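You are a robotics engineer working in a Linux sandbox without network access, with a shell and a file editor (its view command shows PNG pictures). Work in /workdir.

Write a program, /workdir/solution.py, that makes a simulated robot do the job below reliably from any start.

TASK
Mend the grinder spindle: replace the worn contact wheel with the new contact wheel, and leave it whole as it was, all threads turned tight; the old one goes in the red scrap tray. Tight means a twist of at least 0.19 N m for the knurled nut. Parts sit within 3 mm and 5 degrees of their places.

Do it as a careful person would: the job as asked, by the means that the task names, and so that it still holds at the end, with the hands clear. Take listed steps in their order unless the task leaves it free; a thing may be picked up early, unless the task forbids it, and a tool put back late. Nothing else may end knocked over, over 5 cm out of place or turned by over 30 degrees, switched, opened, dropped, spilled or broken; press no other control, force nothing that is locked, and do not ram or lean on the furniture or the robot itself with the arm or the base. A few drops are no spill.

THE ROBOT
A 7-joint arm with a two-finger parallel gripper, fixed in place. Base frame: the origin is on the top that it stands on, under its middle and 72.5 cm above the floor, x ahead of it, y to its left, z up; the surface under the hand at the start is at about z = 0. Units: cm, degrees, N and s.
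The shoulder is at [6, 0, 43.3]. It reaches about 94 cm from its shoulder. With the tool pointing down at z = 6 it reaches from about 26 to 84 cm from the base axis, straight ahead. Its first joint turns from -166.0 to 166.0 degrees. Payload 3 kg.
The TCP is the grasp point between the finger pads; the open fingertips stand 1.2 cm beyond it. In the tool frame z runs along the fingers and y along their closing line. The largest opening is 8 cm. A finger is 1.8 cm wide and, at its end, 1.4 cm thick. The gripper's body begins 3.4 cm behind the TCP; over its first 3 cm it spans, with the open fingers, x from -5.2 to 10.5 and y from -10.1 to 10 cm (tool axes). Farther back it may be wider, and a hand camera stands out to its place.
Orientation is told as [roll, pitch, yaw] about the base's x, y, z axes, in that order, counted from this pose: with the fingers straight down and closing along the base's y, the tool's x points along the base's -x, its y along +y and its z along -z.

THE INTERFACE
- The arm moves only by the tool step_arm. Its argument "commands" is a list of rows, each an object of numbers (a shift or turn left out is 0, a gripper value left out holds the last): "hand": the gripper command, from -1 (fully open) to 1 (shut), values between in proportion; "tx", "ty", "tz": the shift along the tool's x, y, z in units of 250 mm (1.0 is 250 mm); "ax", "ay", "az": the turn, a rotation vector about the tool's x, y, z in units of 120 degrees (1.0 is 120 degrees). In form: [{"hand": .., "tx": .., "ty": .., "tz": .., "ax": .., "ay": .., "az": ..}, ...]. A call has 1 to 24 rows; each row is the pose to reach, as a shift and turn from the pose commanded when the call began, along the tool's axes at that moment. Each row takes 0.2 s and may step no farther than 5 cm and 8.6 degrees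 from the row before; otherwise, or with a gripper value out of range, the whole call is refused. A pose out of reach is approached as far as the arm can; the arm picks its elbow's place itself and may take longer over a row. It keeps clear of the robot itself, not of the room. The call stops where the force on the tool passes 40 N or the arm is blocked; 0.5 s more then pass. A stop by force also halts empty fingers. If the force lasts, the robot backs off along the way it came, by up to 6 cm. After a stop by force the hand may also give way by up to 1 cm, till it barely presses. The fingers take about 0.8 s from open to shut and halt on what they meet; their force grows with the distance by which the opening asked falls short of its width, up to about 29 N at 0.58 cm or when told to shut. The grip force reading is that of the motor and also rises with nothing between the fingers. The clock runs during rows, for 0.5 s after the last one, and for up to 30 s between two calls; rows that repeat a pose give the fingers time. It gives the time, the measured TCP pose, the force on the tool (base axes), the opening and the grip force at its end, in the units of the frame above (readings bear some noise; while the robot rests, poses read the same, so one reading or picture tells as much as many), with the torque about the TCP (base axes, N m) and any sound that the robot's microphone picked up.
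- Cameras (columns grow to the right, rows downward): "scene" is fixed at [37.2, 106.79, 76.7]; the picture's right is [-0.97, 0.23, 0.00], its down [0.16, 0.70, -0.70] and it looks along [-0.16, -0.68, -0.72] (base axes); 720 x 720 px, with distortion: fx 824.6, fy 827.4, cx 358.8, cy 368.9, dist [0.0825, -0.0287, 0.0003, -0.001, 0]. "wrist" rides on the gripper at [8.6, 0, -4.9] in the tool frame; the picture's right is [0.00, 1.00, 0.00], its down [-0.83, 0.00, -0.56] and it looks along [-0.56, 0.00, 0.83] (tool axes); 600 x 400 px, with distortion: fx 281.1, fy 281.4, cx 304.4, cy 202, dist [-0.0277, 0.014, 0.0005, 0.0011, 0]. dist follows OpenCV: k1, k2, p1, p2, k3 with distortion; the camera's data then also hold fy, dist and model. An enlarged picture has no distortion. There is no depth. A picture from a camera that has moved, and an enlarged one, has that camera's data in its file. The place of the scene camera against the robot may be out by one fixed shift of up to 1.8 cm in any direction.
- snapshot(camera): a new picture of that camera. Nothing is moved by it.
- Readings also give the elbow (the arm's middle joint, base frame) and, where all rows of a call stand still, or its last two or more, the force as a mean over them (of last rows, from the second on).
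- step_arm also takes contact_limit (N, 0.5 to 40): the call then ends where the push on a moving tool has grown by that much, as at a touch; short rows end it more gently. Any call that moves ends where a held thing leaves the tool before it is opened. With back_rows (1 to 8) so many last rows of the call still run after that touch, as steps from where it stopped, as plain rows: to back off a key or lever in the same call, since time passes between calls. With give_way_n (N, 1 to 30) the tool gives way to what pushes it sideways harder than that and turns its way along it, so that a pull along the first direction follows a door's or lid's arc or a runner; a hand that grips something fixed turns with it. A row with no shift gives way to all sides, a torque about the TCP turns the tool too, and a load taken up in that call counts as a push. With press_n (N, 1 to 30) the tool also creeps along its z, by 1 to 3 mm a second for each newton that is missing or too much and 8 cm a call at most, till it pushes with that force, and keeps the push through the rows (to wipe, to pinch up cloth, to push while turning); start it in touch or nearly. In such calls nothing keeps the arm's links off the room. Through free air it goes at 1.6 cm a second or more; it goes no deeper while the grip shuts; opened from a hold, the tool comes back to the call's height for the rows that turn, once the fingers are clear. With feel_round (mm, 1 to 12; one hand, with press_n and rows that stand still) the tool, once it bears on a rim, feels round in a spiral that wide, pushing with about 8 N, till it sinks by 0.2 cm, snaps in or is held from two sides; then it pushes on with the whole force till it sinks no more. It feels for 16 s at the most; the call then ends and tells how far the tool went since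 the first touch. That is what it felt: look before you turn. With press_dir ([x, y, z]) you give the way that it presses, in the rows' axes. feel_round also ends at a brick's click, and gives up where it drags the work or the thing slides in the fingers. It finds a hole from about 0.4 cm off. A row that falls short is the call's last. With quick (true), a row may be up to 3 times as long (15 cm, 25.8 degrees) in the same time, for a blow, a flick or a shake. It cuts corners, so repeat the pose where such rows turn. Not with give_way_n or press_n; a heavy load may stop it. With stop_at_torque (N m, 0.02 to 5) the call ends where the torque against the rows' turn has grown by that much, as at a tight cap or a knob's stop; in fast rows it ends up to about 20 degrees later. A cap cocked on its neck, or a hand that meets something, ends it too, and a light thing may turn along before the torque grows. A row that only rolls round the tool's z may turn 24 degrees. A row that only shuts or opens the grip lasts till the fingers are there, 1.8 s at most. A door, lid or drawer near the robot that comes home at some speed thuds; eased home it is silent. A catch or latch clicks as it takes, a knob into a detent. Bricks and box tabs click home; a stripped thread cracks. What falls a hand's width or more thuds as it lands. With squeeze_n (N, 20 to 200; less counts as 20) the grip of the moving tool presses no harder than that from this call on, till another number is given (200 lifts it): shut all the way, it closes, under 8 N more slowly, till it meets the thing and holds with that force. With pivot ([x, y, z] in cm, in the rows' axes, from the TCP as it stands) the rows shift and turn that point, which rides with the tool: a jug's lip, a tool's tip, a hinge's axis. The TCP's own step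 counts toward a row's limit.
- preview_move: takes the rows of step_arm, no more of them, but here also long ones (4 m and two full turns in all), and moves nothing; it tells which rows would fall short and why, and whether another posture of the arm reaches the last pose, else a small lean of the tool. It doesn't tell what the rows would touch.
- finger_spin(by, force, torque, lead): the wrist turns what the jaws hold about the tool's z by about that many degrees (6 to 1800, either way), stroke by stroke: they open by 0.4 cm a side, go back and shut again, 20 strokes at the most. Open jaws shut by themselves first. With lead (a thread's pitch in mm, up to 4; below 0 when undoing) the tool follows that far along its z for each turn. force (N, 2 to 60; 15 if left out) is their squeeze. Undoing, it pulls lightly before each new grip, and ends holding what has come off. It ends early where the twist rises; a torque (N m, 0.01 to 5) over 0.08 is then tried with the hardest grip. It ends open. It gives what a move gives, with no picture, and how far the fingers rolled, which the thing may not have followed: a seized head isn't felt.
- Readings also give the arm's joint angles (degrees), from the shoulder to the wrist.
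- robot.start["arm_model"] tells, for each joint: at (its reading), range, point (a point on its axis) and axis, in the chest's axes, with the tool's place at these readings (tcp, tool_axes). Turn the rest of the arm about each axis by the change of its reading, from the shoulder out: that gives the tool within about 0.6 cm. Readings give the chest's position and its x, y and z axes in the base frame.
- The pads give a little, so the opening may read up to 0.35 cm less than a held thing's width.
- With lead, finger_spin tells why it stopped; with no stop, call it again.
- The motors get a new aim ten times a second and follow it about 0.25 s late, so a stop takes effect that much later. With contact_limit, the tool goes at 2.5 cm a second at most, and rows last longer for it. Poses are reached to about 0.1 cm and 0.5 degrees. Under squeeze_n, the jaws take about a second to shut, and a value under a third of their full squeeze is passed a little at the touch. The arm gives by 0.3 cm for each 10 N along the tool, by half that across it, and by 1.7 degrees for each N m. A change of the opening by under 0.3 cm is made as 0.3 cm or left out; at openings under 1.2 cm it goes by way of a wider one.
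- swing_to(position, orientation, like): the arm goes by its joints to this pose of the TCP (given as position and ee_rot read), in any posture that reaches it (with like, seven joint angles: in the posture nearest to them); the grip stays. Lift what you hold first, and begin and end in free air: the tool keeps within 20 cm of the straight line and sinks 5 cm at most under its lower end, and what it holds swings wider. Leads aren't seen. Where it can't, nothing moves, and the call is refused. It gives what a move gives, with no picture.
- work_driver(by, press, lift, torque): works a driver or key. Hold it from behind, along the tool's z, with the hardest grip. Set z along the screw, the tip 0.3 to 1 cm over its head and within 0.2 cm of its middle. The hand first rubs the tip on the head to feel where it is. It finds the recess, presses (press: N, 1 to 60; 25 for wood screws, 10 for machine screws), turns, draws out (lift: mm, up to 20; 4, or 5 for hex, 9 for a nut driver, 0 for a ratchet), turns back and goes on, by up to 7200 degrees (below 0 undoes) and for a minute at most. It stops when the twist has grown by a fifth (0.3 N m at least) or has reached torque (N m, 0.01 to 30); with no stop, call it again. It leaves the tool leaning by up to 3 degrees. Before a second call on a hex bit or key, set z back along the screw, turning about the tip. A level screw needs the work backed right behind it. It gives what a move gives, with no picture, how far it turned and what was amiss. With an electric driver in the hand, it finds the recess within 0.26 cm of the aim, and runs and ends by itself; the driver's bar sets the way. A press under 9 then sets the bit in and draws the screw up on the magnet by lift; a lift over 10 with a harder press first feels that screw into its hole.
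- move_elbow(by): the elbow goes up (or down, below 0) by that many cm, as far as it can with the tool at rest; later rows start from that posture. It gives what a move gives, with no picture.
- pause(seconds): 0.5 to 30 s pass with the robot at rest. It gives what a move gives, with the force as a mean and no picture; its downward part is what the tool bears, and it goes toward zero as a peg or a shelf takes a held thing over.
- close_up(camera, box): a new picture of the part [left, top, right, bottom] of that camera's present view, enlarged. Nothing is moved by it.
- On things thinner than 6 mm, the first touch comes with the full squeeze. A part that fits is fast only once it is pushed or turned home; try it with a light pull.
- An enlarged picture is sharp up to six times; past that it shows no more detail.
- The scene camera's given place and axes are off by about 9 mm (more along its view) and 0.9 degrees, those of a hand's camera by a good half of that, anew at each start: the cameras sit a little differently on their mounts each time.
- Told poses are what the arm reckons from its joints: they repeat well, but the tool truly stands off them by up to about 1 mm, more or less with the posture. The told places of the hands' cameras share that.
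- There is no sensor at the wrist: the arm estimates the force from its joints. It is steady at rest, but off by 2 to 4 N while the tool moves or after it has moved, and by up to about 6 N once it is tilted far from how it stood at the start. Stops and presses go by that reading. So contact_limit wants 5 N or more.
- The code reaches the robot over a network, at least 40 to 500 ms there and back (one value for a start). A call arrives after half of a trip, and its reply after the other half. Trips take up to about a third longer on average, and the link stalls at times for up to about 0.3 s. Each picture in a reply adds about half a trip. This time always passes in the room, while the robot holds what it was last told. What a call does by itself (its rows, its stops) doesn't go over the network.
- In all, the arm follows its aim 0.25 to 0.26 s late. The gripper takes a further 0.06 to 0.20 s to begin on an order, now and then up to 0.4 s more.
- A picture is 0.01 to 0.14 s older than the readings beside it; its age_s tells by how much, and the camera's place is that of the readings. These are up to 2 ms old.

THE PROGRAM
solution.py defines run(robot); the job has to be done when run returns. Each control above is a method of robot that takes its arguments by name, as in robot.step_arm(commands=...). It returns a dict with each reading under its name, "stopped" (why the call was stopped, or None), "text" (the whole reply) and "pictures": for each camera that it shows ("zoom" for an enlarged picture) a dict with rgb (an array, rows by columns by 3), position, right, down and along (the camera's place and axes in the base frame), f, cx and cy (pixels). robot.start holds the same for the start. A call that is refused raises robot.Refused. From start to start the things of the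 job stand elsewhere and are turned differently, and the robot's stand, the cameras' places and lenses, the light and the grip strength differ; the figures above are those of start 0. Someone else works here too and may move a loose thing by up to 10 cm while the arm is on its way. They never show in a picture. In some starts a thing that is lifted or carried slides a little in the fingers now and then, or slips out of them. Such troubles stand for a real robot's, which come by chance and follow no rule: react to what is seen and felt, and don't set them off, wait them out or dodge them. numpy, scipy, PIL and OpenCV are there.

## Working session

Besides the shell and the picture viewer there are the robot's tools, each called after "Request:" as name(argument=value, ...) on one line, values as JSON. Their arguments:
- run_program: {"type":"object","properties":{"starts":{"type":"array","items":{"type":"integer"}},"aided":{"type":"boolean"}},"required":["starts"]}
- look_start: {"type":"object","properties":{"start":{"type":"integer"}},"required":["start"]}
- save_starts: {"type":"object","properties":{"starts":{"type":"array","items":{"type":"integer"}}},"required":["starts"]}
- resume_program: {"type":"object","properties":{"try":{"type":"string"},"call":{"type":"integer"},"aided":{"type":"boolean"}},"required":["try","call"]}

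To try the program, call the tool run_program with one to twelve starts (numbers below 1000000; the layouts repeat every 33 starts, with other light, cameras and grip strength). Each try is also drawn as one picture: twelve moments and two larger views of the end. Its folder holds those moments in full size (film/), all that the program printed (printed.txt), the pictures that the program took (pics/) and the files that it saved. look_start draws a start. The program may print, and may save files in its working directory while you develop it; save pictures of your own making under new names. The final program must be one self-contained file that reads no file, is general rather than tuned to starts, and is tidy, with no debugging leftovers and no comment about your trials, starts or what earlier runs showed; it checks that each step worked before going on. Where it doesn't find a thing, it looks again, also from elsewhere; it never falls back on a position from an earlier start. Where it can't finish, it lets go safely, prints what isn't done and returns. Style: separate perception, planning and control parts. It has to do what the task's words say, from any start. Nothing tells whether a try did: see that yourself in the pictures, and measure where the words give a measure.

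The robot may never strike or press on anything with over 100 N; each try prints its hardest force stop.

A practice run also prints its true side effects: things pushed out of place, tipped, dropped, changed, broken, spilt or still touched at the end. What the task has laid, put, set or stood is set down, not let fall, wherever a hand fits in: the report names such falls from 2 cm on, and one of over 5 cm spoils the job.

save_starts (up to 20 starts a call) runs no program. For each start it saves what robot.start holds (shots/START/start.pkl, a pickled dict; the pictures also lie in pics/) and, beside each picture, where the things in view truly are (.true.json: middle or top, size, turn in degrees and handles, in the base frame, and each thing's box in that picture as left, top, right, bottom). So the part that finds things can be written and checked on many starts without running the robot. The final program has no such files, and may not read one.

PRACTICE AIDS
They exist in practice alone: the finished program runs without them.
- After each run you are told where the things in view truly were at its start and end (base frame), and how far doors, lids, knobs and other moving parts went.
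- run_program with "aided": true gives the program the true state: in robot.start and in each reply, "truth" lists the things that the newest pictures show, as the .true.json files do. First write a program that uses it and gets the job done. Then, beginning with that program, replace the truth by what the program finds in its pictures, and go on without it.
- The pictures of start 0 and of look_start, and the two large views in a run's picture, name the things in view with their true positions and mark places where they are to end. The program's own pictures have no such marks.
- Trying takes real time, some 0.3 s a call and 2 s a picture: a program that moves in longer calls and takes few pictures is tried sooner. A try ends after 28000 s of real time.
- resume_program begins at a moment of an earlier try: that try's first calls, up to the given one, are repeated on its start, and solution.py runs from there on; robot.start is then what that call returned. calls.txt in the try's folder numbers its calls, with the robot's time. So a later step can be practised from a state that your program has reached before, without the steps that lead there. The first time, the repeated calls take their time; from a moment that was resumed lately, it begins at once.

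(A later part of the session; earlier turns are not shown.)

```bash
cd /workdir && cat dev/p4_job.py
```

```text
# ======================================================================================
# The job
# ======================================================================================

ATTEMPTS = 8


class Job:
    def __init__(self, robot):
        self.arm = Arm(robot)
        self.eyes = Eyes(robot, self.arm)
        self.fitted = list(STACK)       # the parts that are on the spindle
        self.places = {}                # where each loose thing was last seen
        self.in_hand = None             # the part that was last gripped, and how
        self.spindle = self.bench = None
        self.steps = [*((self.remove, part) for part in (CAP, NUT, SLEEVE, FLANGE)), (self.scrap, WORN_WHEEL),
                      *((self.install, part) for part in (NEW_WHEEL, FLANGE, SLEEVE, NUT, CAP))]

    # ---- finding things ----

    def look_out(self, xy):
        """The hand camera's wide view from high above a place."""
        reach = np.clip(np.linalg.norm(xy - SHOULDER[:2]), 38.0, 56.0)
        self.arm.get_clear(LOOKOUT_HEIGHT)
        begin = bearing(self.arm.aim)
        for yaw in np.linspace(begin, bearing(xy), int(abs(bearing(xy) - begin) / 50) + 2)[1:]:
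            self.arm.follow([*SHOULDER[:2] + reach * heading(yaw), LOOKOUT_HEIGHT, yaw, 30.0])
        view = self.eyes.wide()
        if self.bench:
            self.bench.add_view(view)
        return view

    def find_spindle(self):
        shape = spindle_with(STACK)
        for turn in (None, 0, 35, -35):
            scene = self.eyes.scene()
            guess, score = search(scene, shape, SHOULDER[:2], 70)
            if score < 0.3 or turn is not None:
                guess = SHOULDER[:2] + 45.0 * heading(turn or 0)
            self.eyes.bench = None
            view = self.look_out(guess)
            xy, score = search(view, shape, guess, 30)
            if score > 0.35:
                return xy, view, scene
        raise Trouble("the spindle is nowhere to be seen")

    def survey(self):
        """Find the spindle, learn the hand camera's mount from views of it, and map the bench."""
        self.arm.open(8.0)
        xy, overview, scene = self.find_spindle()
        shape, yaw = spindle_with(STACK), bearing(xy)
        wide, views, poses = [overview], [], []
        for turn, lean, height in ((0, 45, 19.0), (130, 0, 18.5), (-60, 0, 18.5), (0, 0, 18.5)):
            self.arm.travel([*xy, height, yaw + turn, lean])
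            view = self.eyes.close([*xy, 0.0], shape, spare=0.5)
            pose, quality = fit_shape([view], shape, [*search(view, shape, xy, 3)[0], 0, 0, 0], UPRIGHT, reach=0.5)
            wide.append(self.eyes.wide())
            if quality > 0.3:
                views.append(view)
                poses.append(pose)
        if len(views) < 3:
            raise Setback("the spindle could not be measured")
        mount, foot, agreement = calibrate(views, shape, poses)
        if agreement < 0.35:
            raise Setback("the views of the spindle do not agree")
        self.eyes.mount, self.eyes.margin, self.spindle = mount, 0.1, foot[:2]
        self.bench = Bench(self.spindle)
        for view in wide:
            view.set_mount(mount)
            self.bench.add_view(view)
        seen, score = search(scene, shape, self.spindle, 9)
        if score > 0.3:
            scene.origin[:2] += self.spindle - seen
            self.bench.add_rough_view(scene)
        self.remember(NEW_WHEEL.name, next(self.seek(NEW_WHEEL, 0.6, wide))[:2], NEW_WHEEL.shape)
        self.seek_tray(wide)

    def remember(self, name, xy, shape):
        self.places[name] = xy
        self.bench.note(name, xy, shape)
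        return xy

    def looks(self, around, views=()):
        """The views given, then one from above a place, then more from all around it.  The hand stays
        near the spindle, where there is sure to be room for it."""
        yield from views
        for aside, turn in ((0, 0), (16, 90), (16, -90), (16, 0), (16, 180)):
            offset = around + aside * heading(bearing(around) + turn) - self.spindle
            yield self.look_out(self.spindle + offset * 22.0 / max(np.linalg.norm(offset), 22.0))

    def seek(self, part, least, views=()):
        """The places (x, y, z) where a part seems to lie, for as long as more are asked for."""
        around = self.places.get(part.name, self.spindle)
        places = grid(around, 40, 0.5).reshape(-1, 2)
        feet = np.c_[places, self.bench.tops(places, 0.0, [part.name, *Bench.ROUGH])]
        untried = np.ones(len(feet), bool)
        for view in self.looks(around, views):
            scores = sightings(view, part.shape, feet)
            for _ in range(3):
                likely = untried & (scores > least)
                if likely.any():
                    foot = feet[likely][(scores - 0.01 * np.linalg.norm(places - around, axis=1))[likely].argmax()]
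                    yield foot
                    untried &= np.linalg.norm(places - foot[:2], axis=1) > 2.5
        raise Trouble(f"the {part.name} is nowhere to be seen")

    def seek_tray(self, views=()):
        around = self.places.get("tray", self.spindle)
        for view in self.looks(around, views):
            xy = find_tray(view, around, 45)
            if xy is not None:
                return self.remember("tray", xy, TRAY)
        raise Trouble("the tray is nowhere to be seen")

    def look_round(self, part, foot):
        """Close views of a place from up to three sides."""
        above = np.r_[foot[:2], TRAVEL_HEIGHT]
        yaws = sorted(self.bench.yaws(above, 0.0, 8.0, ["spindle"]))
        higher = [outline(Shape((ring,)), 0.1) + [*self.spindle, 0.0]
                  for ring in spindle_with(self.fitted).rings if ring[2] > foot[2] + 1.0]
        views = []
        for yaw in sorted({yaws[0], yaws[len(yaws) // 2], yaws[-1]}) if yaws else ():
            if self.arm.reaches([*above, yaw, 0.0]):
                self.arm.travel([*above, yaw, 0.0])
                views.append(self.eyes.close(foot, part.shape, spare=3.0, cover=higher))
        return views

    def locate(self, part):
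        """The pose of a loose part, wherever and however it lies."""
        self.arm.open(8.0)
        for foot in self.seek(part, 0.25):
            views = self.look_round(part, foot)
            pose, quality = fit_loose(views, part.shape, foot + [0, 0, part.shape.height / 2]) if views else (None, 0.0)
            if quality > 0.6:
                self.places[part.name] = pose[:2]
                return pose

    def measure(self, part, xy):
        """The exact place of a part that stands on the bench near there."""
        view = self.eyes.close([*xy, 0.0], part.shape, spare=1.5)
        xy, score = search(view, part.shape, xy, 2.5)
        pose, quality = fit_shape([view], part.shape, [*xy, 0, 0, 0], UPRIGHT * [[1], [1], [0.02]])
        if score < 0.4 or quality < 0.5:
            raise Setback("it does not stand where it was")
        return pose[:2]

    def height_on_spindle(self, part):
        """The height of the part's foot on the spindle, or None where it is not at or near its seat."""
        self.arm.travel([*self.spindle, TRAVEL_HEIGHT, self.spindle_yaw(part), part.lean])
        shape = part.shape + Shape(SHAFT.raised(-part.seat).rings)
        view = self.eyes.close([*self.spindle, part.seat], part.shape, spare=1.2)
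        fits = [fit_shape([view], shape, [*self.spindle, part.seat + rise, 0, 0], UPRIGHT * [[0.05], [0.05], [1]])
                for rise in (0.0, 0.5, 1.0, -0.5)]
        pose, quality = max(fits, key=lambda fit: fit[1])
        colour = colour_scores(view, [mark for mark in part.shape.marks if mark[3] > 0], pose[None, :3])[0]
        if quality < 0.4 or colour < 0.4 or np.linalg.norm(pose[:2] - self.spindle) > 0.3:
            return None
        return pose[2]

    def held_pose(self, part):
        """Where the held part's foot is from the TCP, and by how many degrees it has rocked.  Where that
        cannot be made out, it is taken to hang edge down."""
        if part.shape.edges:
            view = self.eyes.close(self.arm.position - [0, 0, part.grip], part.shape)
            pose, quality = fit_held(view, part, self.arm.position, self.arm.yaw)
            if quality > 0.4:
                return pose[:3] - self.arm.position, float(np.degrees(pose[3:] @ heading(self.arm.yaw + 90)))
        return np.array([0.0, 0.0, -1.3]), 90.0

    def is_bare(self, xy, part):
        """With the part in hand above a place: whether nothing is seen to lie there."""
        view = self.eyes.wide(part)
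        self.bench.add_view(view)
        rings = [circle(r, 0.0, 24) for r in np.linspace(0.5, part.shape.radius + 3.0, 6)]
        pixels = view.project(np.vstack(rings) + [*xy, 0.0])[None]
        seen = view.sample(view.open, pixels) > 0.99
        return (view.sample(view.colour("bench"), pixels)[seen] < 0.3).sum() <= 3

    # ---- handling ----

    def yaw_for(self, part, tcp, ignore=()):
        """The best yaw at which the hand has room for the part there and reaches it, or None."""
        yaws = self.bench.yaws(np.array(tcp), part.lean, part.opening, [part.name, *ignore])
        return next((yaw for yaw in yaws[:12] if self.arm.reaches([*tcp, yaw, part.lean])), None)

    def choose_yaw(self, part, tcp, ignore=()):
        yaw = self.yaw_for(part, tcp, ignore)
        if yaw is None:
            raise Setback("the hand finds no room for it")
        return yaw

    def spindle_yaw(self, part):
        return self.choose_yaw(part, [*self.spindle, part.seat + part.grip], ["spindle"])

    def set_fitted(self, part, fitted):
        self.fitted = [other for other in self.fitted if other is not part] + [part] * fitted
        self.bench.note_stack(self.fitted)

    def carry(self, part, xy, yaw):
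        """Take the held part to just above a place."""
        way = self.bench.low_way(self.arm.pose, [*xy, 0.0, yaw, part.lean], part)
        self.arm.rise(way[0, 2], step=1.0)
        self.arm.complete(way, step=1.2, turn=5.0)
        self.arm.settle(way[-1])

    def grasp(self, part, foot):
        """Lower the open fingers around a part, and shut them."""
        arm = self.arm
        arm.open(part.opening)
        heights = np.minimum(min(arm.aim[2], SKIM_HEIGHT), (SKIM_HEIGHT, foot[2] + part.shape.height + 2.0))
        arm.complete([[*foot[:2], z, arm.yaw, arm.lean] for z in heights], step=2.0)
        arm.go([*foot[:2], foot[2] + part.grip], step=0.4, touch=8.0)
        arm.close()
        if abs(arm.opening - part.width + 0.1) > 0.35:
            arm.open(part.opening)
            raise Setback("the fingers missed it")
        self.in_hand = part

    def grasp_loose(self, part, foot):
        """Grasp a part that is not on the spindle, and draw it out from under what overhangs it."""
        self.grasp(part, foot)
        self.bench.forget(part.name)
        clear = self.bench.lifting_place(foot[:2], part.shape.radius)
        if self.arm.aim[2] < NEW_WHEEL.seat + 1.0 and np.linalg.norm(clear - foot[:2]) > 0.1:
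            self.arm.rise(self.arm.aim[2] + 0.6, step=0.3)
            self.arm.go([*clear, self.arm.aim[2]], step=1.0)

    def let_go(self, part):
        self.arm.open(part.opening)
        self.arm.rise(min(self.arm.aim[2] + 2.0, SKIM_HEIGHT), step=1.0)
        self.arm.get_clear(TRAVEL_HEIGHT)

    def undo_nut(self, height):
        """Spin the nut off its thread; it stays in the fingers."""
        arm = self.arm
        self.grasp(NUT, [*self.spindle, height - 0.15])
        for _ in range(6):
            arm.spin(-1440)
            if arm.holding and (arm.told("come off") or self.nut_lifts()):
                arm.close()
                arm.rise(arm.aim[2] + 0.5, step=0.25, touch=18.0)
                arm.complete([*arm.aim, min(arm.yaw, bearing(arm.aim) + 150.0), 0.0])
                return
            arm.open(NUT.opening)
            arm.settle([*self.spindle, min(arm.aim[2], THREAD_START + NUT.grip), arm.yaw, 0.0])
        raise Setback("it does not come off")

    def nut_lifts(self):
        """Try the held nut with a light pull."""
        self.arm.close()
        return self.arm.move(self.arm.aim + [0, 0, 0.8], step=0.15, touch=10.0) and self.arm.holding

    def take_off(self, part):
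        height = self.height_on_spindle(part)
        if height is None:
            raise Setback("it is not on the spindle")
        if part is NUT and height < THREAD_START + 0.2:
            self.undo_nut(height)
        else:
            self.grasp(part, [*self.spindle, height if abs(height - part.seat) > 0.25 else part.seat])
        self.set_fitted(part, False)
        self.lift_off(part)

    def lift_off(self, part):
        self.arm.rise(STUD_TOP + part.grip + HEADROOM, step=0.5, touch=18.0)

    def pick_up(self, part):
        """Take a part that stands on the bench."""
        self.arm.open(8.0)
        for _ in range(4):
            guess = self.places[part.name]
            yaw = self.choose_yaw(part, [*guess, part.grip])
            self.arm.travel([*guess, part.grip + part.shape.radius + 3.0, yaw, part.lean])
            xy = self.remember(part.name, self.measure(part, guess), part.shape)
            if np.linalg.norm(xy - guess) < 1.5:
                self.arm.settle([*xy, self.arm.aim[2], yaw, part.lean])
                return self.grasp_loose(part, np.r_[xy, 0.0])
        raise Setback("its place could not be measured")

    def fetch(self, part):
        if part in self.fitted:
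            self.take_off(part)
        else:
            self.pick_up(part)

    def set_down(self, part, floor):
        """Lower the held part onto what is below it and let go.  Gives the place of its foot, or None
        where something is in the way."""
        arm = self.arm
        offset, rock = self.held_pose(part)
        level = floor - offset[2]
        sag = part.shape.radius * abs(np.sin(np.radians(rock)))
        arm.go([*arm.aim[:2], min(arm.aim[2], level + sag + (3.5 if floor else 1.0))], step=2.0)
        arm.move([*arm.aim[:2], max(level - 0.15, floor + 1.3)], step=0.25, touch=6.0)
        if arm.holding and arm.position[2] > level + sag + 0.6:
            return None
        xy = arm.position[:2] + offset[:2]
        self.let_go(part)
        return xy

    def park(self, part):
        """Leave the held part on a bare place of the bench."""
        for _ in range(12):
            places = self.bench.parking_places(part)
            if not len(places):
                break
            yaw = self.yaw_for(part, [*places[0], part.grip])
            if yaw is not None:
                self.carry(part, places[0], yaw)
                xy = self.set_down(part, 0.0) if self.is_bare(places[0], part) else None
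                if xy is not None:
                    return self.remember(part.name, xy, part.shape)
            self.bench.rule_out(places[0])
        raise Trouble(f"there is no room on the bench for the {part.name}")

    def lay_in_tray(self, part):
        """Lay the held wheel in the middle of the tray."""
        xy = self.places["tray"]
        for _ in range(5):
            self.carry(part, xy, self.choose_yaw(part, [*xy, TRAY_FLOOR + part.grip], ["tray"]))
            seen = find_tray(self.eyes.wide(part), xy, 15, least=8.0)
            if seen is None:
                raise Setback("the tray is not where it was")
            moved, xy = np.linalg.norm(seen - xy), self.remember("tray", seen, TRAY)
            if moved < 1.2 and self.set_down(part, TRAY_FLOOR) is not None:
                return
        raise Setback("it could not be laid in the tray")

    def put_on(self, part):
        """Slide the held part down the spindle, as far as it goes."""
        arm = self.arm
        self.carry(part, self.spindle, self.spindle_yaw(part))
        offset, rock = self.held_pose(part)
        if abs(rock) > 4.0:
            raise Setback("it does not sit level in the fingers")
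        over = self.spindle - offset[:2]
        arm.settle([*over, STUD_TOP + 0.6 - offset[2], arm.yaw, arm.lean])
        rest = THREAD_START if part is NUT else part.seat
        arm.move([*over, rest + 0.6 - offset[2]], step=0.35, touch=9.0)
        if arm.position[2] + offset[2] < rest + 0.8:
            arm.move([*over, rest - 0.25 - offset[2]], step=0.15, touch=7.0)
        if arm.holding and arm.position[2] + offset[2] > rest + 0.2:
            arm.feel_down(9.0)
            offset = self.held_pose(part)[0] if arm.holding else offset
        if not arm.holding:
            raise Setback("it slipped out of the fingers")
        if arm.position[2] + offset[2] > rest + 0.3:
            raise Setback("it did not go down the spindle")
        self.set_fitted(part, True)

    def press_cap(self):
        """Push the held cap till it snaps home."""
        arm = self.arm
        for _ in range(3):
            if arm.told("snap") or not arm.move(arm.aim - [0, 0, 0.3], step=0.1, touch=22.0):
                return

    def tighten_nut(self):
        for _ in range(5):
            self.arm.spin(1080, NUT_TORQUE)
            if self.arm.told("torque asked"):
                self.arm.spin(30, NUT_TORQUE_SNUG)
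                return
        raise Setback("it does not get tight")

    # ---- after a setback ----

    def retrieve(self, part):
        """Find a loose part, and see to it that it stands upright where the hand has room for it."""
        self.bench.forget(part.name)
        for _ in range(5):
            pose = self.locate(part)
            if (stands_upright(part.shape, pose) and self.bench.is_roomy(part, pose[:2])
                    and self.yaw_for(part, [*pose[:2], part.grip]) is not None):
                return self.remember(part.name, pose[:2], part.shape)
            grasps = islice(self.bench.odd_grasps(part, pose), 40)
            hand, lump = next((grasp for grasp in grasps if self.arm.reaches(grasp[0])), (None, None))
            if hand is None:
                raise Trouble(f"the {part.name} lies where the hand cannot take it")
            self.arm.travel([*hand[:2], TRAVEL_HEIGHT, *hand[3:]])
            self.grasp_loose(lump, hand[:3] - [0, 0, lump.grip])
            self.park(lump)
        raise Setback("it does not stand upright")

    def recover(self, part):
        """Get the hand free, and the part onto the spindle or to a good place on the bench."""
        arm = self.arm
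        at_spindle = np.linalg.norm(arm.position[:2] - self.spindle) < 5.0
        if arm.holding and part not in self.fitted:
            if at_spindle:
                self.lift_off(self.in_hand)
            self.park(self.in_hand)
        else:
            if arm.gripped is not None:
                self.places[part.name] = arm.position[:2]
            self.let_go(part)
            if at_spindle or part in self.fitted:
                self.set_fitted(part, self.height_on_spindle(part) is not None)
        if part not in self.fitted:
            self.retrieve(part)

    # ---- the steps ----

    def remove(self, part):
        if part in self.fitted:
            self.take_off(part)
            self.park(part)

    def scrap(self, part):
        self.seek_tray()
        self.fetch(part)
        self.lay_in_tray(part)
        self.places[part.name] = self.places["tray"]
        view = self.eyes.wide()
        tray = find_tray(view, self.places["tray"], 15)
        xy, score = search(view, part.shape, self.places["tray"], 10, TRAY_FLOOR)
        if tray is None or score < 0.5 or np.linalg.norm(xy - tray) > 3.5:
            raise Setback("it does not lie in the tray")

    def install(self, part):
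        self.fetch(part)
        self.put_on(part)
        if part is NUT:
            self.tighten_nut()
        if part is CAP:
            self.press_cap()
        self.let_go(part)
        height = self.height_on_spindle(part)
        if height is None or abs(height - part.seat) > 0.25:
            raise Setback("it is not seated")

    def straighten(self):
        """Where much turning has left the elbow aside, bring it up again, with the arm stretched out."""
        if abs(self.arm.reading["joint angles"][2]) > 45.0:
            self.look_out(SHOULDER[:2] + 60.0 * heading(bearing(self.arm.aim)))
            self.arm.raise_elbow()

    def attempt(self, step, part):
        """Do a step; after a setback, find the part again and start the step anew."""
        self.bench.setbacks = []
        for number in range(ATTEMPTS):
            try:
                if number:
                    self.recover(part)
                self.straighten()
                return step(part)
            except Setback as setback:
                print(f"{part.name}: {setback}")
                self.bench.setbacks.append(self.arm.pose)
        raise Trouble(f"the {part.name} could not be handled")

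    def mend(self):
        for _ in range(3):
            try:
                self.survey()
                break
            except Setback as setback:
                print(f"survey: {setback}")
        else:
            raise Trouble("the bench could not be surveyed")
        while self.steps:
            self.attempt(*self.steps[0])
            self.steps.pop(0)
        self.arm.get_clear(25.0)

    def withdraw(self):
        """Lower what is in the fingers till it bears on something, let go and get clear."""
        arm = self.arm
        arm.anchor()
        if arm.holding:
            arm.move([*arm.aim[:2], 1.3], step=0.4, touch=6.0)
        arm.open(min(arm.opening + 2.0, 8.0))
        arm.move([*arm.aim[:2], max(arm.aim[2], 25.0)], step=1.5)


def run(robot):
    job = Job(robot)
    try:
        job.mend()
    except (Trouble, robot.Refused) as trouble:
        undone = ", ".join(f"{step.__name__} the {part.name}" for step, part in job.steps)
        print(f"Stopped: {trouble}. Not done: {undone or 'moving the hand clear'}.")
        with suppress(robot.Refused):
            job.withdraw()
```

```bash
cd /workdir && cat dev/p1_perception.py
```

```text
# ======================================================================================
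# Perception
# ======================================================================================

def tints(rgb):
    """Per pixel: log(red / green), log(blue / green) and log brightness."""
    logs = np.log(cv2.GaussianBlur(rgb.astype(np.float32), (0, 0), 1.0) + 4.0)
    return np.dstack([logs[..., 0] - logs[..., 1], logs[..., 2] - logs[..., 1], logs.mean(axis=2)])


def bench_tint(rgb):
    """The tint of the bench: the greenest of those that fill a good share of the picture."""
    pixels = tints(rgb).reshape(-1, 3)[::3]
    pixels = pixels[pixels[:, 2] > 3.3]
    counts, reds, blues = np.histogram2d(pixels[:, 0], pixels[:, 1], bins=80, range=[[-1.3, 0.7], [-1, 1]])
    counts = cv2.GaussianBlur(counts, (0, 0), 1.0)
    peaks = np.argwhere((counts == cv2.dilate(counts, np.ones((5, 5)))) & (counts > 0.12 * counts.max()))
    red, blue = min(((reds[i], blues[j]) for i, j in peaks), key=sum)
    near = np.hypot(pixels[:, 0] - red - 0.0125, pixels[:, 1] - blue - 0.0125) < 0.05
    return np.median(pixels[near], axis=0)


def ramp(values, low, high):
    return np.clip((values - low) / (high - low), 0.0, 1.0)


# How surely a pixel has a colour, from its tint less that of the bench.
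COLOURS = {
    "bench": lambda r, b, v: ramp(np.hypot(r, b), 0.13, 0.08) * ramp(v, -1.2, -0.9),
    "pale": lambda r, b, v: ramp(np.hypot(r, b), 0.1, 0.15) * ramp(v, -0.05, 0.15),
    "red": lambda r, b, v: ramp(r, 0.5, 0.7) * ramp(b, -0.3, -0.15),
    "orange": lambda r, b, v: ramp(r, 0.55, 0.7) * ramp(b, -0.1, -0.25),
    "brown": lambda r, b, v: ramp(r, 0.27, 0.37) * ramp(r, 0.8, 0.65) * ramp(b, 0.1, 0.03) * ramp(b, -0.45, -0.3),
    "blue": lambda r, b, v: ramp(b - r, 0.35, 0.55),
    "brass": lambda r, b, v: ramp(b, -0.2, -0.35) * ramp(r, 0.1, 0.2) * ramp(r, 0.75, 0.6),
    "black": lambda r, b, v: (np.maximum(ramp(v, 0.35, 0.15) * ramp(r + b, 0.1, 0.2), ramp(v, -0.8, -1.1))
                              * ramp(abs(r - b), 0.3, 0.2) * ramp(r, 0.45, 0.35)),
}


class View:
    """A picture and its camera.  `mount` is how the camera truly sits against its told place: a
    turn (radians) and a shift, in its own axes.  `cover` holds boxes, as corners, that hide things."""

    def __init__(self, picture, bench, mount=np.zeros(6), cover=()):
        self.picture = picture
        self.rgb = cv2.GaussianBlur(picture["rgb"].astype(np.float32), (0, 0), 0.8)
        self.tint = tints(picture["rgb"]) - bench.astype(np.float32)
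        self.cover = cover
        self.colours = {}
        self.set_mount(mount)

    def set_mount(self, mount):
        self.origin, self.axes = self.place(mount)
        self.open = np.ones(self.rgb.shape[:2], np.float32)
        for corners in self.cover:
            cv2.fillConvexPoly(self.open, cv2.convexHull(self.project(corners).round().astype(np.int32)), 0.0)

    def place(self, mount):
        told = np.array([self.picture[k] for k in ("right", "down", "along")], float).T
        return self.picture["position"] + told @ mount[3:], told @ Rotation.from_rotvec(mount[:3]).as_matrix()

    def project(self, points, mount=None):
        origin, axes = (self.origin, self.axes) if mount is None else self.place(mount)
        local = (points - origin) @ axes
        depth = np.maximum(local[..., 2], 0.5)
        x, y = np.clip(local[..., 0] / depth, -3, 3), np.clip(local[..., 1] / depth, -3, 3)
        k1, k2, p1, p2, k3 = self.picture.get("dist", np.zeros(5))
        r2 = np.minimum(x * x + y * y, 2.0)
        gain = 1 + r2 * (k1 + r2 * (k2 + r2 * k3))
        x, y = x * gain + 2 * p1 * x * y + p2 * (r2 + 2 * x * x), y * gain + p1 * (r2 + 2 * y * y) + 2 * p2 * x * y
        return np.stack([self.picture["cx"] + self.picture["f"] * x,
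                         self.picture["cy"] + self.picture.get("fy", self.picture["f"]) * y], axis=-1)

    def colour(self, name):
        if name not in self.colours:
            self.colours[name] = COLOURS[name](*np.moveaxis(self.tint, 2, 0)).astype(np.float32)
        return self.colours[name]

    @staticmethod
    def sample(image, pixels):
        """The image at an array of pixels (rows by columns by 2); 0 outside it."""
        return cv2.remap(image, pixels.astype(np.float32), None, cv2.INTER_LINEAR, borderMode=cv2.BORDER_CONSTANT)


def circle(radius, height, count):
    angles = (np.arange(count) + 0.5) * 2 * np.pi / count
    return np.c_[radius * np.cos(angles), radius * np.sin(angles), np.full(count, height)]


def outline(shape, spare):
    """Points all around a shape, that far out from it."""
    return np.vstack([circle(outer + spare, z, 24) for _, outer, low, high in shape.rings
                      for z in (low - spare, high + spare)])


def grid(centre, half, step):
    """The (x, y) of a square grid, rows by columns by 2."""
    offsets = np.arange(-int(half / step), int(half / step) + 1) * step
    return np.dstack(np.meshgrid(centre[0] + offsets, centre[1] + offsets))


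def colour_scores(view, marks, feet, tip=Rotation.identity()):
    """For each foot (x, y, z): how well the colours around it match the marks, from 0 to 1."""
    shown, lacking = [], []
    for colour, radius, height, sign in marks:
        pixels = view.project(feet[:, None] + tip.apply(circle(radius, height, 16)))
        seen = view.sample(view.open, pixels)
        share = (view.sample(view.colour(colour), pixels) * seen).sum(axis=1) / np.maximum(seen.sum(axis=1), 9)
        (shown if sign > 0 else lacking).append(share)
    return np.mean(shown, axis=0) - (np.mean(lacking, axis=0) if lacking else 0.0)


def search(view, shape, centre, half, height=0.0):
    """The best place for the shape's colours within a square, standing at that height: (xy, score)."""
    places = grid(centre, half, max(0.3, half / 80))
    flat = places.reshape(-1, 2)
    scores = colour_scores(view, shape.marks, np.c_[flat, np.full(len(flat), height)])
    best = flat[cv2.GaussianBlur(scores.reshape(places.shape[:2]), (0, 0), 0.8).argmax()]
    flat = grid(best, 0.4 * shape.radius + 0.5, 0.1).reshape(-1, 2)
    scores = colour_scores(view, shape.marks, np.c_[flat, np.full(len(flat), height)])
    weights = np.maximum(scores - scores.max() + 0.06, 0.0)
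    return weights @ flat / weights.sum(), float(scores.max())


def sightings(view, shape, feet):
    """For each foot: how much it looks as if the shape lay there, any way up, with the bench around it."""
    bench = colour_scores(view, [("bench", shape.radius + 4.5, 0.0, 1)], feet)
    return colour_scores(view, shape.marks, feet) * ramp(bench, 0.05, 0.35)


def find_tray(view, centre, half, least=100.0):
    """The middle of the red square that best fits what the view shows near a place, or None where
    under `least` square cm of it are seen."""
    step = 0.25
    places = grid(centre, half + TRAY_SIDE, step)
    pixels = view.project(np.dstack([places, np.full(places.shape[:2], TRAY.height - 0.5)]))
    red, bench = (view.sample(view.colour(name) * view.open, pixels) for name in ("red", "bench"))
    offsets = grid((0, 0), 0.75 * TRAY_SIDE, step)
    distance = np.linalg.norm(places - centre, axis=2)
    fits = []
    for yaw in range(0, 90, 5):
        square = np.maximum(abs(offsets @ heading(yaw)), abs(offsets @ heading(yaw + 90))) < TRAY_SIDE / 2
        reds, bare = (cv2.filter2D(image, -1, square * step ** 2, borderType=cv2.BORDER_CONSTANT)
                      for image in (red, bench))
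        score = np.where(distance < half, reds - bare - 0.05 * distance, -np.inf)
        best = np.unravel_index(score.argmax(), score.shape)
        fits.append((score[best], reds[best], bare[best], places[best]))
    _, reds, bare, xy = max(fits, key=lambda fit: fit[0])
    return xy if reds > least and bare < 0.25 * reds else None


def visible_edges(view, shape, pose):
    """Points on the shape's edges that the view shows, and their tangents, in the shape's axes."""
    points = np.vstack([circle(r, z, int(30 + 14 * r)) for r, z in shape.edges])
    eye = tipping(pose).inv().apply(view.origin - pose[:3])
    rays = (eye - points) / np.linalg.norm(eye - points, axis=1, keepdims=True)
    along = points[:, None] + rays[:, None] * np.geomspace(0.08, 12.0, 70)[:, None]
    r, z = np.hypot(along[..., 0], along[..., 1]), along[..., 2]
    hidden = np.zeros(len(points), bool)
    for inner, outer, low, high in shape.rings:
        hidden |= ((r > inner + 0.01) & (r < outer - 0.01) & (z > low) & (z < high)).any(axis=1)
    hidden |= view.sample(view.open, view.project(posed(points, pose))[None])[0] < 0.99
    points = points[~hidden]
    return points, np.c_[-points[:, 1], points[:, 0], np.zeros(len(points))] / np.hypot(*points.T[:2])[:, None]


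@dataclass
class Matches:
    """Edge points of a shape, with the picture's edges that lie nearest to them."""
    view: View
    points: np.ndarray
    pixels: np.ndarray
    normals: np.ndarray     # across the edge, scaled so that a miss comes out in cm
    weights: np.ndarray

    def misses(self, pose, mount=None):
        return ((self.view.project(posed(self.points, pose), mount) - self.pixels) * self.normals).sum(axis=1)


def match_edges(view, shape, pose, reach):
    """Pair the shape's edges with the clearest edge of the picture within `reach` cm of each."""
    points, tangents = visible_edges(view, shape, pose)
    if len(points) < 20:
        return None
    world = posed(points, pose)
    pixels = view.project(world)
    along = view.project(posed(points + 0.01 * tangents, pose)) - pixels
    normals = along[:, ::-1] * [1, -1] / np.linalg.norm(along, axis=1, keepdims=True)
    scale = view.picture["f"] / np.maximum((world - view.origin) @ view.axes[:, 2], 1.0)
    span = max(3.0, reach * np.median(scale))
    steps = np.arange(-span - 1, span + 1.01, 0.5)
    across = pixels[:, None] + steps[:, None] * normals[:, None]
    sideways = normals[:, None, ::-1] * [1, -1]
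    profile = sum(view.sample(view.rgb, across + k * sideways) for k in (-2, -1, 0, 1, 2)) / 5
    usable = cv2.erode(view.sample(view.open, across), np.ones((1, 7)))[:, 2:-2] > 0.99
    strength = np.linalg.norm(profile[:, 4:] - profile[:, :-4], axis=2) * usable
    strength /= np.sqrt(profile.mean(axis=(1, 2)) + 20.0)[:, None]
    steps = steps[2:-2]
    peaks = np.pad((strength[:, 1:-1] >= strength[:, :-2]) & (strength[:, 1:-1] > strength[:, 2:]), ((0, 0), (1, 1)))
    best = (np.minimum(strength, 2.0) * peaks * np.exp(-(steps / span) ** 2)).argmax(axis=1)
    rows = np.arange(len(points))
    weights = ramp(strength[rows, best] * peaks[rows, best], 0.25, 1.2)
    return Matches(view, points, pixels + steps[best, None] * normals, normals / scale[:, None], weights)


def fit_shape(views, shape, pose, freedom, reach=0.4):
    """Move the shape along the rows of `freedom` (each a typical change of its pose) till its edges
    lie on those of the pictures.  Gives the pose and the share of the edges that were then found."""
    def misses(amounts):
        return np.concatenate([m.weights * m.misses(start + amounts @ freedom) / (span / 4) for m in matches]
                              + [0.5 * amounts])

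    start = pose = np.asarray(pose, float)
    found = np.zeros(len(freedom))
    for span in (reach, reach, reach / 2, reach / 2, 0.1, 0.07):
        matches = [m for m in (match_edges(view, shape, pose, span) for view in views) if m]
        if not matches:
            return start, 0.0
        found = least_squares(misses, found, loss="cauchy", max_nfev=12).x
        pose = start + found @ freedom
    return pose, float(np.concatenate([(np.abs(m.misses(pose)) < 0.045) * m.weights for m in matches]).mean())


UPRIGHT = np.eye(5)[:3] * 0.4                   # the freedom of a thing that stands level
LOOSE = np.diag([0.4, 0.4, 0.4, 0.2, 0.2])      # and of one that lies anyhow


def fit_loose(views, shape, middle):
    """The pose of a shape that lies any way up with its middle near a place, and how well it fits."""
    scatter = np.random.default_rng(0).normal(0.0, (1.0, 1.0, 1.5), (400, 3))
    best = (None, 0.0)
    for tilt, count in ((0, 1), (178, 1), (90, 16), (30, 8), (60, 12), (135, 8)):
        for turn in circle(np.radians(tilt), 0.0, count):
            tip = Rotation.from_rotvec(turn)
            foot = middle - tip.apply([0, 0, shape.height / 2])
            for spread in (1.2, 0.5, 0.2):
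                feet = foot + spread * scatter
                scores = sum(colour_scores(view, shape.marks, feet, tip) for view in views)
                foot = feet[np.argsort(-scores)[:8]].mean(axis=0)
            pose, quality = fit_shape(views, shape, [*foot, *turn[:2]], LOOSE, reach=0.5)
            if quality > best[1] and posed(outline(shape, 0.0), pose)[:, 2].min() > -0.25:
                best = (pose, quality)
        if best[1] > 0.8 and tilt:
            break
    return best


def calibrate(views, shape, poses):
    """From views of one fixed shape, and where each puts it: the camera's mount and the shape's foot."""
    def misses(x):
        return np.concatenate([m.weights * m.misses(np.r_[x[6:], 0, 0], x[:6]) / (span / 4) for m in matches]
                              + [x[:3] / 0.003, x[3:6] / 0.2, x[8:] / 0.01])

    x = np.r_[np.zeros(6), np.mean(poses, axis=0)[:2], 0.0]
    for span in (0.12, 0.25, 0.12, 0.07):
        matches = [m for m in (match_edges(v, shape, p, span) for v, p in zip(views, poses)) if m]
        x = least_squares(misses, x, loss="soft_l1", x_scale="jac", max_nfev=25).x
        poses = [np.r_[x[6:], 0, 0]] * len(views)
        for view in views:
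            view.set_mount(x[:6])
    agreement = min(np.mean((np.abs(m.misses(poses[0])) < 0.08) * m.weights) for m in matches)
    return x[:6], x[6:], float(agreement)


def fit_held(view, part, tcp, yaw):
    """The pose of a part between the fingers, and how well it fits.  It may have slid or rocked."""
    ahead, across = np.r_[heading(yaw), 0.0], np.r_[heading(yaw + 90), 0.0]
    freedom = np.array([[*ahead * 0.4, 0, 0], [*across * 0.1, 0, 0], [0, 0, 0.4, 0, 0],
                        [0, 0, 0, *across[:2] * 0.1], [0, 0, 0, *ahead[:2] * 0.005]])
    tries = sorted(((out, down, rock) for out in (0, -0.4, 0.4) for down in (0, 0.45, 0.9) for rock in (0, -0.25, 0.25)),
                   key=np.count_nonzero)
    best = (None, 0.0)
    for out, down, rock in tries:
        foot = tcp + Rotation.from_rotvec(across * rock).apply([0, 0, -part.grip - down]) + ahead * out
        fit = fit_shape([view], part.shape, [*foot, *across[:2] * rock], freedom, reach=0.3)
        best = max(best, fit, key=lambda f: f[1])
        if best[1] > 0.75:
            break
    return best


class Eyes:
    """Takes pictures and turns them into views."""

    def __init__(self, robot, arm):
        self.robot, self.arm = robot, arm
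        self.mount = np.zeros(6)
        self.margin = 0.6           # around the fingers' outline, while the mount is not known
        self.bench = None
        told = robot.start["pictures"]["wrist"]
        self.lens = dict(told, position=arm.axes.T @ (told["position"] - arm.position),
                         **{k: arm.axes.T @ told[k] for k in ("right", "down", "along")})

    def scene(self):
        picture = self.robot.snapshot(camera="scene")["pictures"]["scene"]
        return View(picture, bench_tint(picture["rgb"]))

    def wide(self, held=None):
        """The hand camera's whole picture, less the part that is held.  The first one has to show
        a good deal of the bench."""
        picture = self.robot.snapshot(camera="wrist")["pictures"]["wrist"]
        if self.bench is None:
            self.bench = bench_tint(picture["rgb"])
        hull = [outline(held.shape, 0.3) + self.arm.position - [0, 0, held.grip]] if held else []
        return self.hand_view(picture, hull)

    def close(self, foot, shape, spare=0.8, cover=()):
        """The hand camera's picture, enlarged around a shape that is expected at that place."""
        around = (outline(shape, spare) + foot - self.arm.position) @ self.arm.axes
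        pixels = View(self.lens, self.bench, self.mount).project(around)
        size = np.array(self.lens["rgb"].shape[1::-1])
        low, high = np.clip(pixels.min(axis=0), 0, size), np.clip(pixels.max(axis=0), 0, size)
        half = size / 2 * np.clip(((high - low) / size).max(), 0.3, 1.0)
        middle = np.clip((low + high) / 2, half, size - half)
        box = [int(v) for v in (*(middle - half), *(middle + half))]
        return self.hand_view(self.robot.close_up(camera="wrist", box=box)["pictures"]["zoom"], cover)

    def hand_view(self, picture, cover=()):
        fingers = [self.arm.position + box @ self.arm.axes.T for box in finger_boxes(self.arm.opening, self.margin)]
        return View(picture, self.bench, self.mount, [*fingers, *cover])
```

```bash
cd /workdir && cat dev/hooks.py dev/x_drops.py dev/digest.sh dev/tools.py
```

```text
# ---------------- practice-only logging ----------------
import pickle as _pk, functools as _ft, time as _time
np.set_printoptions(precision=2, suppress=True, linewidth=200)
_S = {'n': 0, 'truth': None, 'job': None}
def print(*a):
    open('log.txt', 'a').write(' '.join(str(x) for x in a) + '\n')
def say(*a):
    import builtins; builtins.print(*a)
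def _fmt(v):
    if isinstance(v, (Part,)): return v.name
    if isinstance(v, (Shape, View, Job, Arm, Eyes)) or callable(v): return '.'
    if isinstance(v, (tuple, list)): return '(' + ','.join(_fmt(x) for x in v) + ')'
    if isinstance(v, (float, np.floating)): return f'{v:.2f}'
    return str(v)
def _trace(cls, name, truth=False):
    f = getattr(cls, name)
    @_ft.wraps(f)
    def g(self, *a, **k):
        arm = _S['job'].arm
        try:
            r = f(self, *a, **k)
        except Exception as e:
            print(f"{arm.reading['clock']:6.1f} {name}{_fmt(a)} !! {e}"); raise
        t = ''
        if truth and _S['truth'] and a and isinstance(a[0], Part):
            x = [x for x in _S['truth'] if x['name'] == a[0].name]
            if x: t = f" TRUE {x[0]['centre'][:2]} z{x[0]['foot_top_z'][0]} tilt {x[0]['tilt']}"
        print(f"{arm.reading['clock']:6.1f} {name}{_fmt(a)} -> {_fmt(r)} @{arm.position} w{arm.opening} q{_S.get('q', 0):.2f} v{_S['n']}{t}")
        return r
    setattr(cls, name, g)
_init = Job.__init__
def _new_init(self, robot):
    class R:
        def __getattr__(s, k):
            v = getattr(robot, k)
            if k in ('start', 'Refused'): return v
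            def call(**kw):
                r = v(**kw); _S['calls'] = _S.get('calls', 0) + 1
                if r.get('truth'): _S['truth'] = r['truth']
                extra = [l for l in r['text'].split('\n') if l.startswith('heard')]
                if k == 'step_arm': extra += [l[:150] for l in r['text'].split('\n') if l.startswith('out of reach')]
                if r.get('stopped') and 'as much as was ask' in r['stopped']: print(f"   [touch {r['position']} F{r['contact_force']} {extra or ''}]")
                elif 'left the tool' in (r.get('stopped') or ''): print(f"   [SLIP {r['clock']} {r['position']} r={np.linalg.norm(r['position'][:2] - self.spindle):.1f} {extra or ''}]")
                elif r.get('stopped') or extra or k == 'finger_spin' and r.get('stopped'):
                    print(f"   [{k} {r.get('clock')} {r.get('position')} F{r.get('contact_force')} w{r.get('gripper_width')} roll {r.get('fingers rolled')} {(r.get('stopped') or '')[:70]} {extra or ''}]")
                return r
            return call
    _S['job'] = self; _S['robot'] = robot
    _init(self, R())
Job.__init__ = _new_init
_hv = Eyes.hand_view
def _new_hv(self, picture, *a):
    _S['n'] += 1
    _pk.dump(dict(pic=picture, reading={k: v for k, v in self.arm.reading.items() if k != 'pictures'}, truth=_S['truth'], mount=self.mount, bench=self.bench,
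                  yaw=self.arm.yaw), open(f"v{_S['n']:03d}.pkl", 'wb'))
    return _hv(self, picture, *a)
Eyes.hand_view = _new_hv
_fs = fit_shape
def fit_shape(*a, **k):
    r = _fs(*a, **k)
    if _S.get('qn') != _S['n']: _S['q'] = 0; _S['qn'] = _S['n']
    _S['q'] = max(_S['q'], r[1]); return r
_cal = calibrate
def calibrate(views, shape, poses):
    r = _cal(views, shape, poses); print('calib rot', np.degrees(r[0][:3]), 'shift', r[0][3:], 'foot', r[1], 'agree', round(r[2], 2), 'n', len(views)); return r
for _n in ('measure', 'height_on_spindle', 'held_pose'): _trace(Job, _n, True)
_trace(Job, 'locate', True); _trace(Job, 'grasp_loose'); _trace(Job, 'park'); _trace(Job, 'look_round')
_fl = fit_loose
def fit_loose(views, shape, middle):
    r = _fl(views, shape, middle); print('   loose', middle, len(views), r[0], f'q {r[1]:.2f}', '' if r[0] is None else f'tilt {np.degrees(np.hypot(*r[0][3:])):.0f}'); return r
_og = Bench.odd_grasps
def _new_og(self, part, pose):
    for k, (h, l) in enumerate(_og(self, part, pose)):
        print('   odd', k, h, f'turn {h[3] - bearing(h):.0f} width {l.width} reach {l.grip:.1f} lean {l.lean}'); yield h, l
Bench.odd_grasps = _new_og
for _n in ('seek_tray', 'set_down', 'put_on', 'find_spindle', 'is_bare', 'recover'): _trace(Job, _n)
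_ftray = find_tray
def find_tray(*a, **k):
    r = _ftray(*a, **k); print('   tray', r, 'v', _S['n'], [x['top'] for x in _S['truth'] or [] if 'top' in x]); return r
_att = Job.attempt
def _new_att(self, step, part):
    b = self.bench; tag = f"{step.__name__}_{part.name.split()[-1] if 'wheel' not in part.name else part.name.split()[0]}"
    _pk.dump(dict(spindle=self.spindle, places=self.places, fitted=[p.name for p in self.fitted], mount=self.eyes.mount, tint=self.eyes.bench, bare=b.bare, low=b.low, pale=b.pale,
                  things={n: v[0] for n, v in b.things.items()}), open(f'state_{tag}.st', 'wb'))
    print(f"--- {tag} at call {_S.get('calls', 0)}")
    return _att(self, step, part)
Job.attempt = _new_att
def restore(robot, path):
    d = _pk.load(open(path, 'rb')); parts = {p.name: p for p in (*STACK, NEW_WHEEL)}
    robot.start['pictures'] = robot.snapshot(camera='wrist')['pictures']
    r = robot.pause(seconds=0.5); robot.start.update({k: v for k, v in r.items() if k != 'pictures'})
    job = Job(robot); job.spindle, job.places, job.fitted = d['spindle'], d['places'], [parts[n] for n in d['fitted']]
    job.eyes.mount, job.eyes.bench, job.eyes.margin = d['mount'], d['tint'], 0.1
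    job.bench = Bench(job.spindle); job.bench.bare, job.bench.low, job.bench.pale = d['bare'], d['low'], d['pale']
    for n, xy in d['things'].items():
        if n not in ('spindle', 'base'): job.bench.note(n, xy, TRAY if n == 'tray' else parts[n].shape)
    job.bench.note_stack(job.fitted)
    return job
def truth_of(robot, part):
    t = [x for x in robot.snapshot(camera='scene')['truth'] if x['name'] == part.name] or [x for x in robot.snapshot(camera='wrist')['truth'] if x['name'] == part.name]
    return t[0] if t else None
def drop_at(job, part, r, stack=None):
    """carry the held part toward the spindle along its way, and open the fingers r cm from the axis"""
    arm = job.arm; job.bench.note_stack(stack if stack is not None else job.fitted)
    way = job.bench.low_way(arm.pose, [*job.spindle, 0.0, job.spindle_yaw(part), part.lean], part)
    k = np.abs(np.linalg.norm(way[:, :2] - job.spindle, axis=1) - r).argmin()
    arm.rise(way[0, 2], step=1.0); arm.complete(way[:k + 1], step=1.2, turn=5.0)
    _S['robot'].step_arm(commands=[{'hand': 1.0 - (part.width + 0.45) / 4.0}] * 3); arm.gripped = 0.0
    arm.reading = _S['robot'].pause(seconds=2.0)
    return way[k]
def next_count():
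    import os
    n = int(open('/workdir/dev/count').read()); open('/workdir/dev/count', 'w').write(str(n + 1)); return n
_carry = Job.carry
def _drop_carry(self, part, xy, yaw):
    rng = _S.setdefault('rng', np.random.default_rng(int(abs(self.spindle[0] * 1000 + self.eyes.mount[0] * 1e6))))
    cfg = eval(open('/workdir/dev/dropcfg').read())
    arm = self.arm
    way = self.bench.low_way(arm.pose, [*xy, 0.0, yaw, part.lean], part)
    r = np.linalg.norm(way[:, :2] - self.spindle, axis=1)
    key = (part.name, self.steps[0][0].__name__)
    if part.shape.edges and r.min() < 1.0 and key not in _S.setdefault('dropped', set()) and rng.random() < cfg['p'].get(part.name.split()[-1], 0):
        _S['dropped'].add(key)
        want = rng.uniform(*cfg['r'].get(part.name.split()[-1], (1.0, 10.0)))
        k = np.abs(r - want).argmin()
        arm.rise(way[0, 2], step=1.0); arm.complete(way[:k + 1], step=1.2, turn=5.0)
        _S['robot'].step_arm(commands=[{'hand': 1.0 - (part.width + 0.45) / 4.0}] * 3); arm.gripped = 0.0
        arm.reading = _S['robot'].pause(seconds=2.0)
        t = truth_of(_S['robot'], part)
        msg = f"DROP {key} r {r[k]:.1f} -> " + (f"r {np.linalg.norm(np.array(t['centre'][:2]) - self.spindle):.1f} z {t['centre'][2]} tilt {t['tilt']}" if t else 'unseen')
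        print(msg); say(msg)
        raise Setback('it slipped out of the fingers')
    return _carry(self, part, xy, yaw)
Job.carry = _drop_carry
_run = run
def run(robot):
    _run(robot)
    say('LEFT', len(_S['job'].steps), [l.strip()[:110] for l in open('log.txt') if l.startswith('Stopped')])
#!/bin/bash
# digest.sh RUN : the notable lines of each try
cd /workdir; for d in runs/$1_start*; do echo "=== $d"; grep -E "SLIP|^[a-zA-Z]|step_arm|False|None @.*(measure|height_on)|(measure|height_on)[^>]*> None|seek\(" $d/log.txt | grep -v -E "heard: pop|^calib|seek\(new contact wheel,\(\.,\.,\.,\.,\.\)" | cut -c1-${2:-170} | head -${3:-14}; done
import pickle,glob,json,sys
for f in ('p0_head','p1_perception','p2_planning'): exec(open(f'/workdir/dev/{f}.py').read())
np.set_printoptions(precision=3,suppress=True,linewidth=200)
def load(path,bench=None,mount=None,margin=.1):
    d=pickle.load(open(path,'rb')); r=d['reading']
    R=Rotation.from_euler('xyz',r['ee_rot'],degrees=True).as_matrix()@TOOL_DOWN; p=np.array(r['position'])
    v=View(d['pic'],d['bench'] if bench is None else bench,d['mount'] if mount is None else mount,[p+b@R.T for b in finger_boxes(r['gripper_width'],margin)]); v.d=d; v.tcp=p; v.R=R
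    return v
def draw(view,shape=None,pose=None,k=2):
    im=cv2.resize(np.clip((view.picture['rgb']/255.)**.7*255*(0.7+0.3*view.open[...,None]),0,255).astype('uint8'),None,fx=k,fy=k,interpolation=cv2.INTER_CUBIC)
    if shape:
        p,_=visible_edges(view,shape,np.array(pose))
        if len(p):
            for u in view.project(posed(p,np.array(pose))): cv2.circle(im,(int((u[0]+.5)*k),int((u[1]+.5)*k)),2,(0,255,0),-1)
    return im
def sheet(ims,cols,path='/tmp/a.png',w=600):
    ims=[cv2.resize(i,(w,w*2//3),interpolation=cv2.INTER_AREA) for i in ims]
    while len(ims)%cols: ims.append(ims[0]*0)
    cv2.imwrite(path,np.vstack([np.hstack(ims[k:k+cols]) for k in range(0,len(ims),cols)])[...,::-1])
def load_bench(path):
    d=pickle.load(open(path,'rb')); parts={p.name:p for p in (*STACK,NEW_WHEEL)}
    b=Bench(d['spindle']); b.bare,b.low,b.pale=d['bare'],d['low'],d.get('pale',b.pale)
    for n,xy in d['things'].items():
        if n not in ('spindle','base'): b.note(n,xy,TRAY if n=='tray' else parts[n].shape)
    b.note_stack([parts[n] for n in d['fitted']]); return b,d
def draw_bench(b,k=4):
    im=np.zeros(b.bare.shape+(3,),'uint8'); im[b.low]=(80,80,160); im[b.bare]=(60,160,60); im[b.walls()]=(200,60,60)
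    im=cv2.resize(im,None,fx=k,fy=k,interpolation=cv2.INTER_NEAREST); px=lambda p:tuple(int(v) for v in (np.array(p)-b.cells[0,0]+.5)*k)
    for n,(xy,s) in b.things.items(): cv2.circle(im,px(xy),int(s.radius*k),(255,255,255),1)
    cv2.circle(im,px(SHOULDER[:2]),5,(255,0,0),-1); return im,px
```

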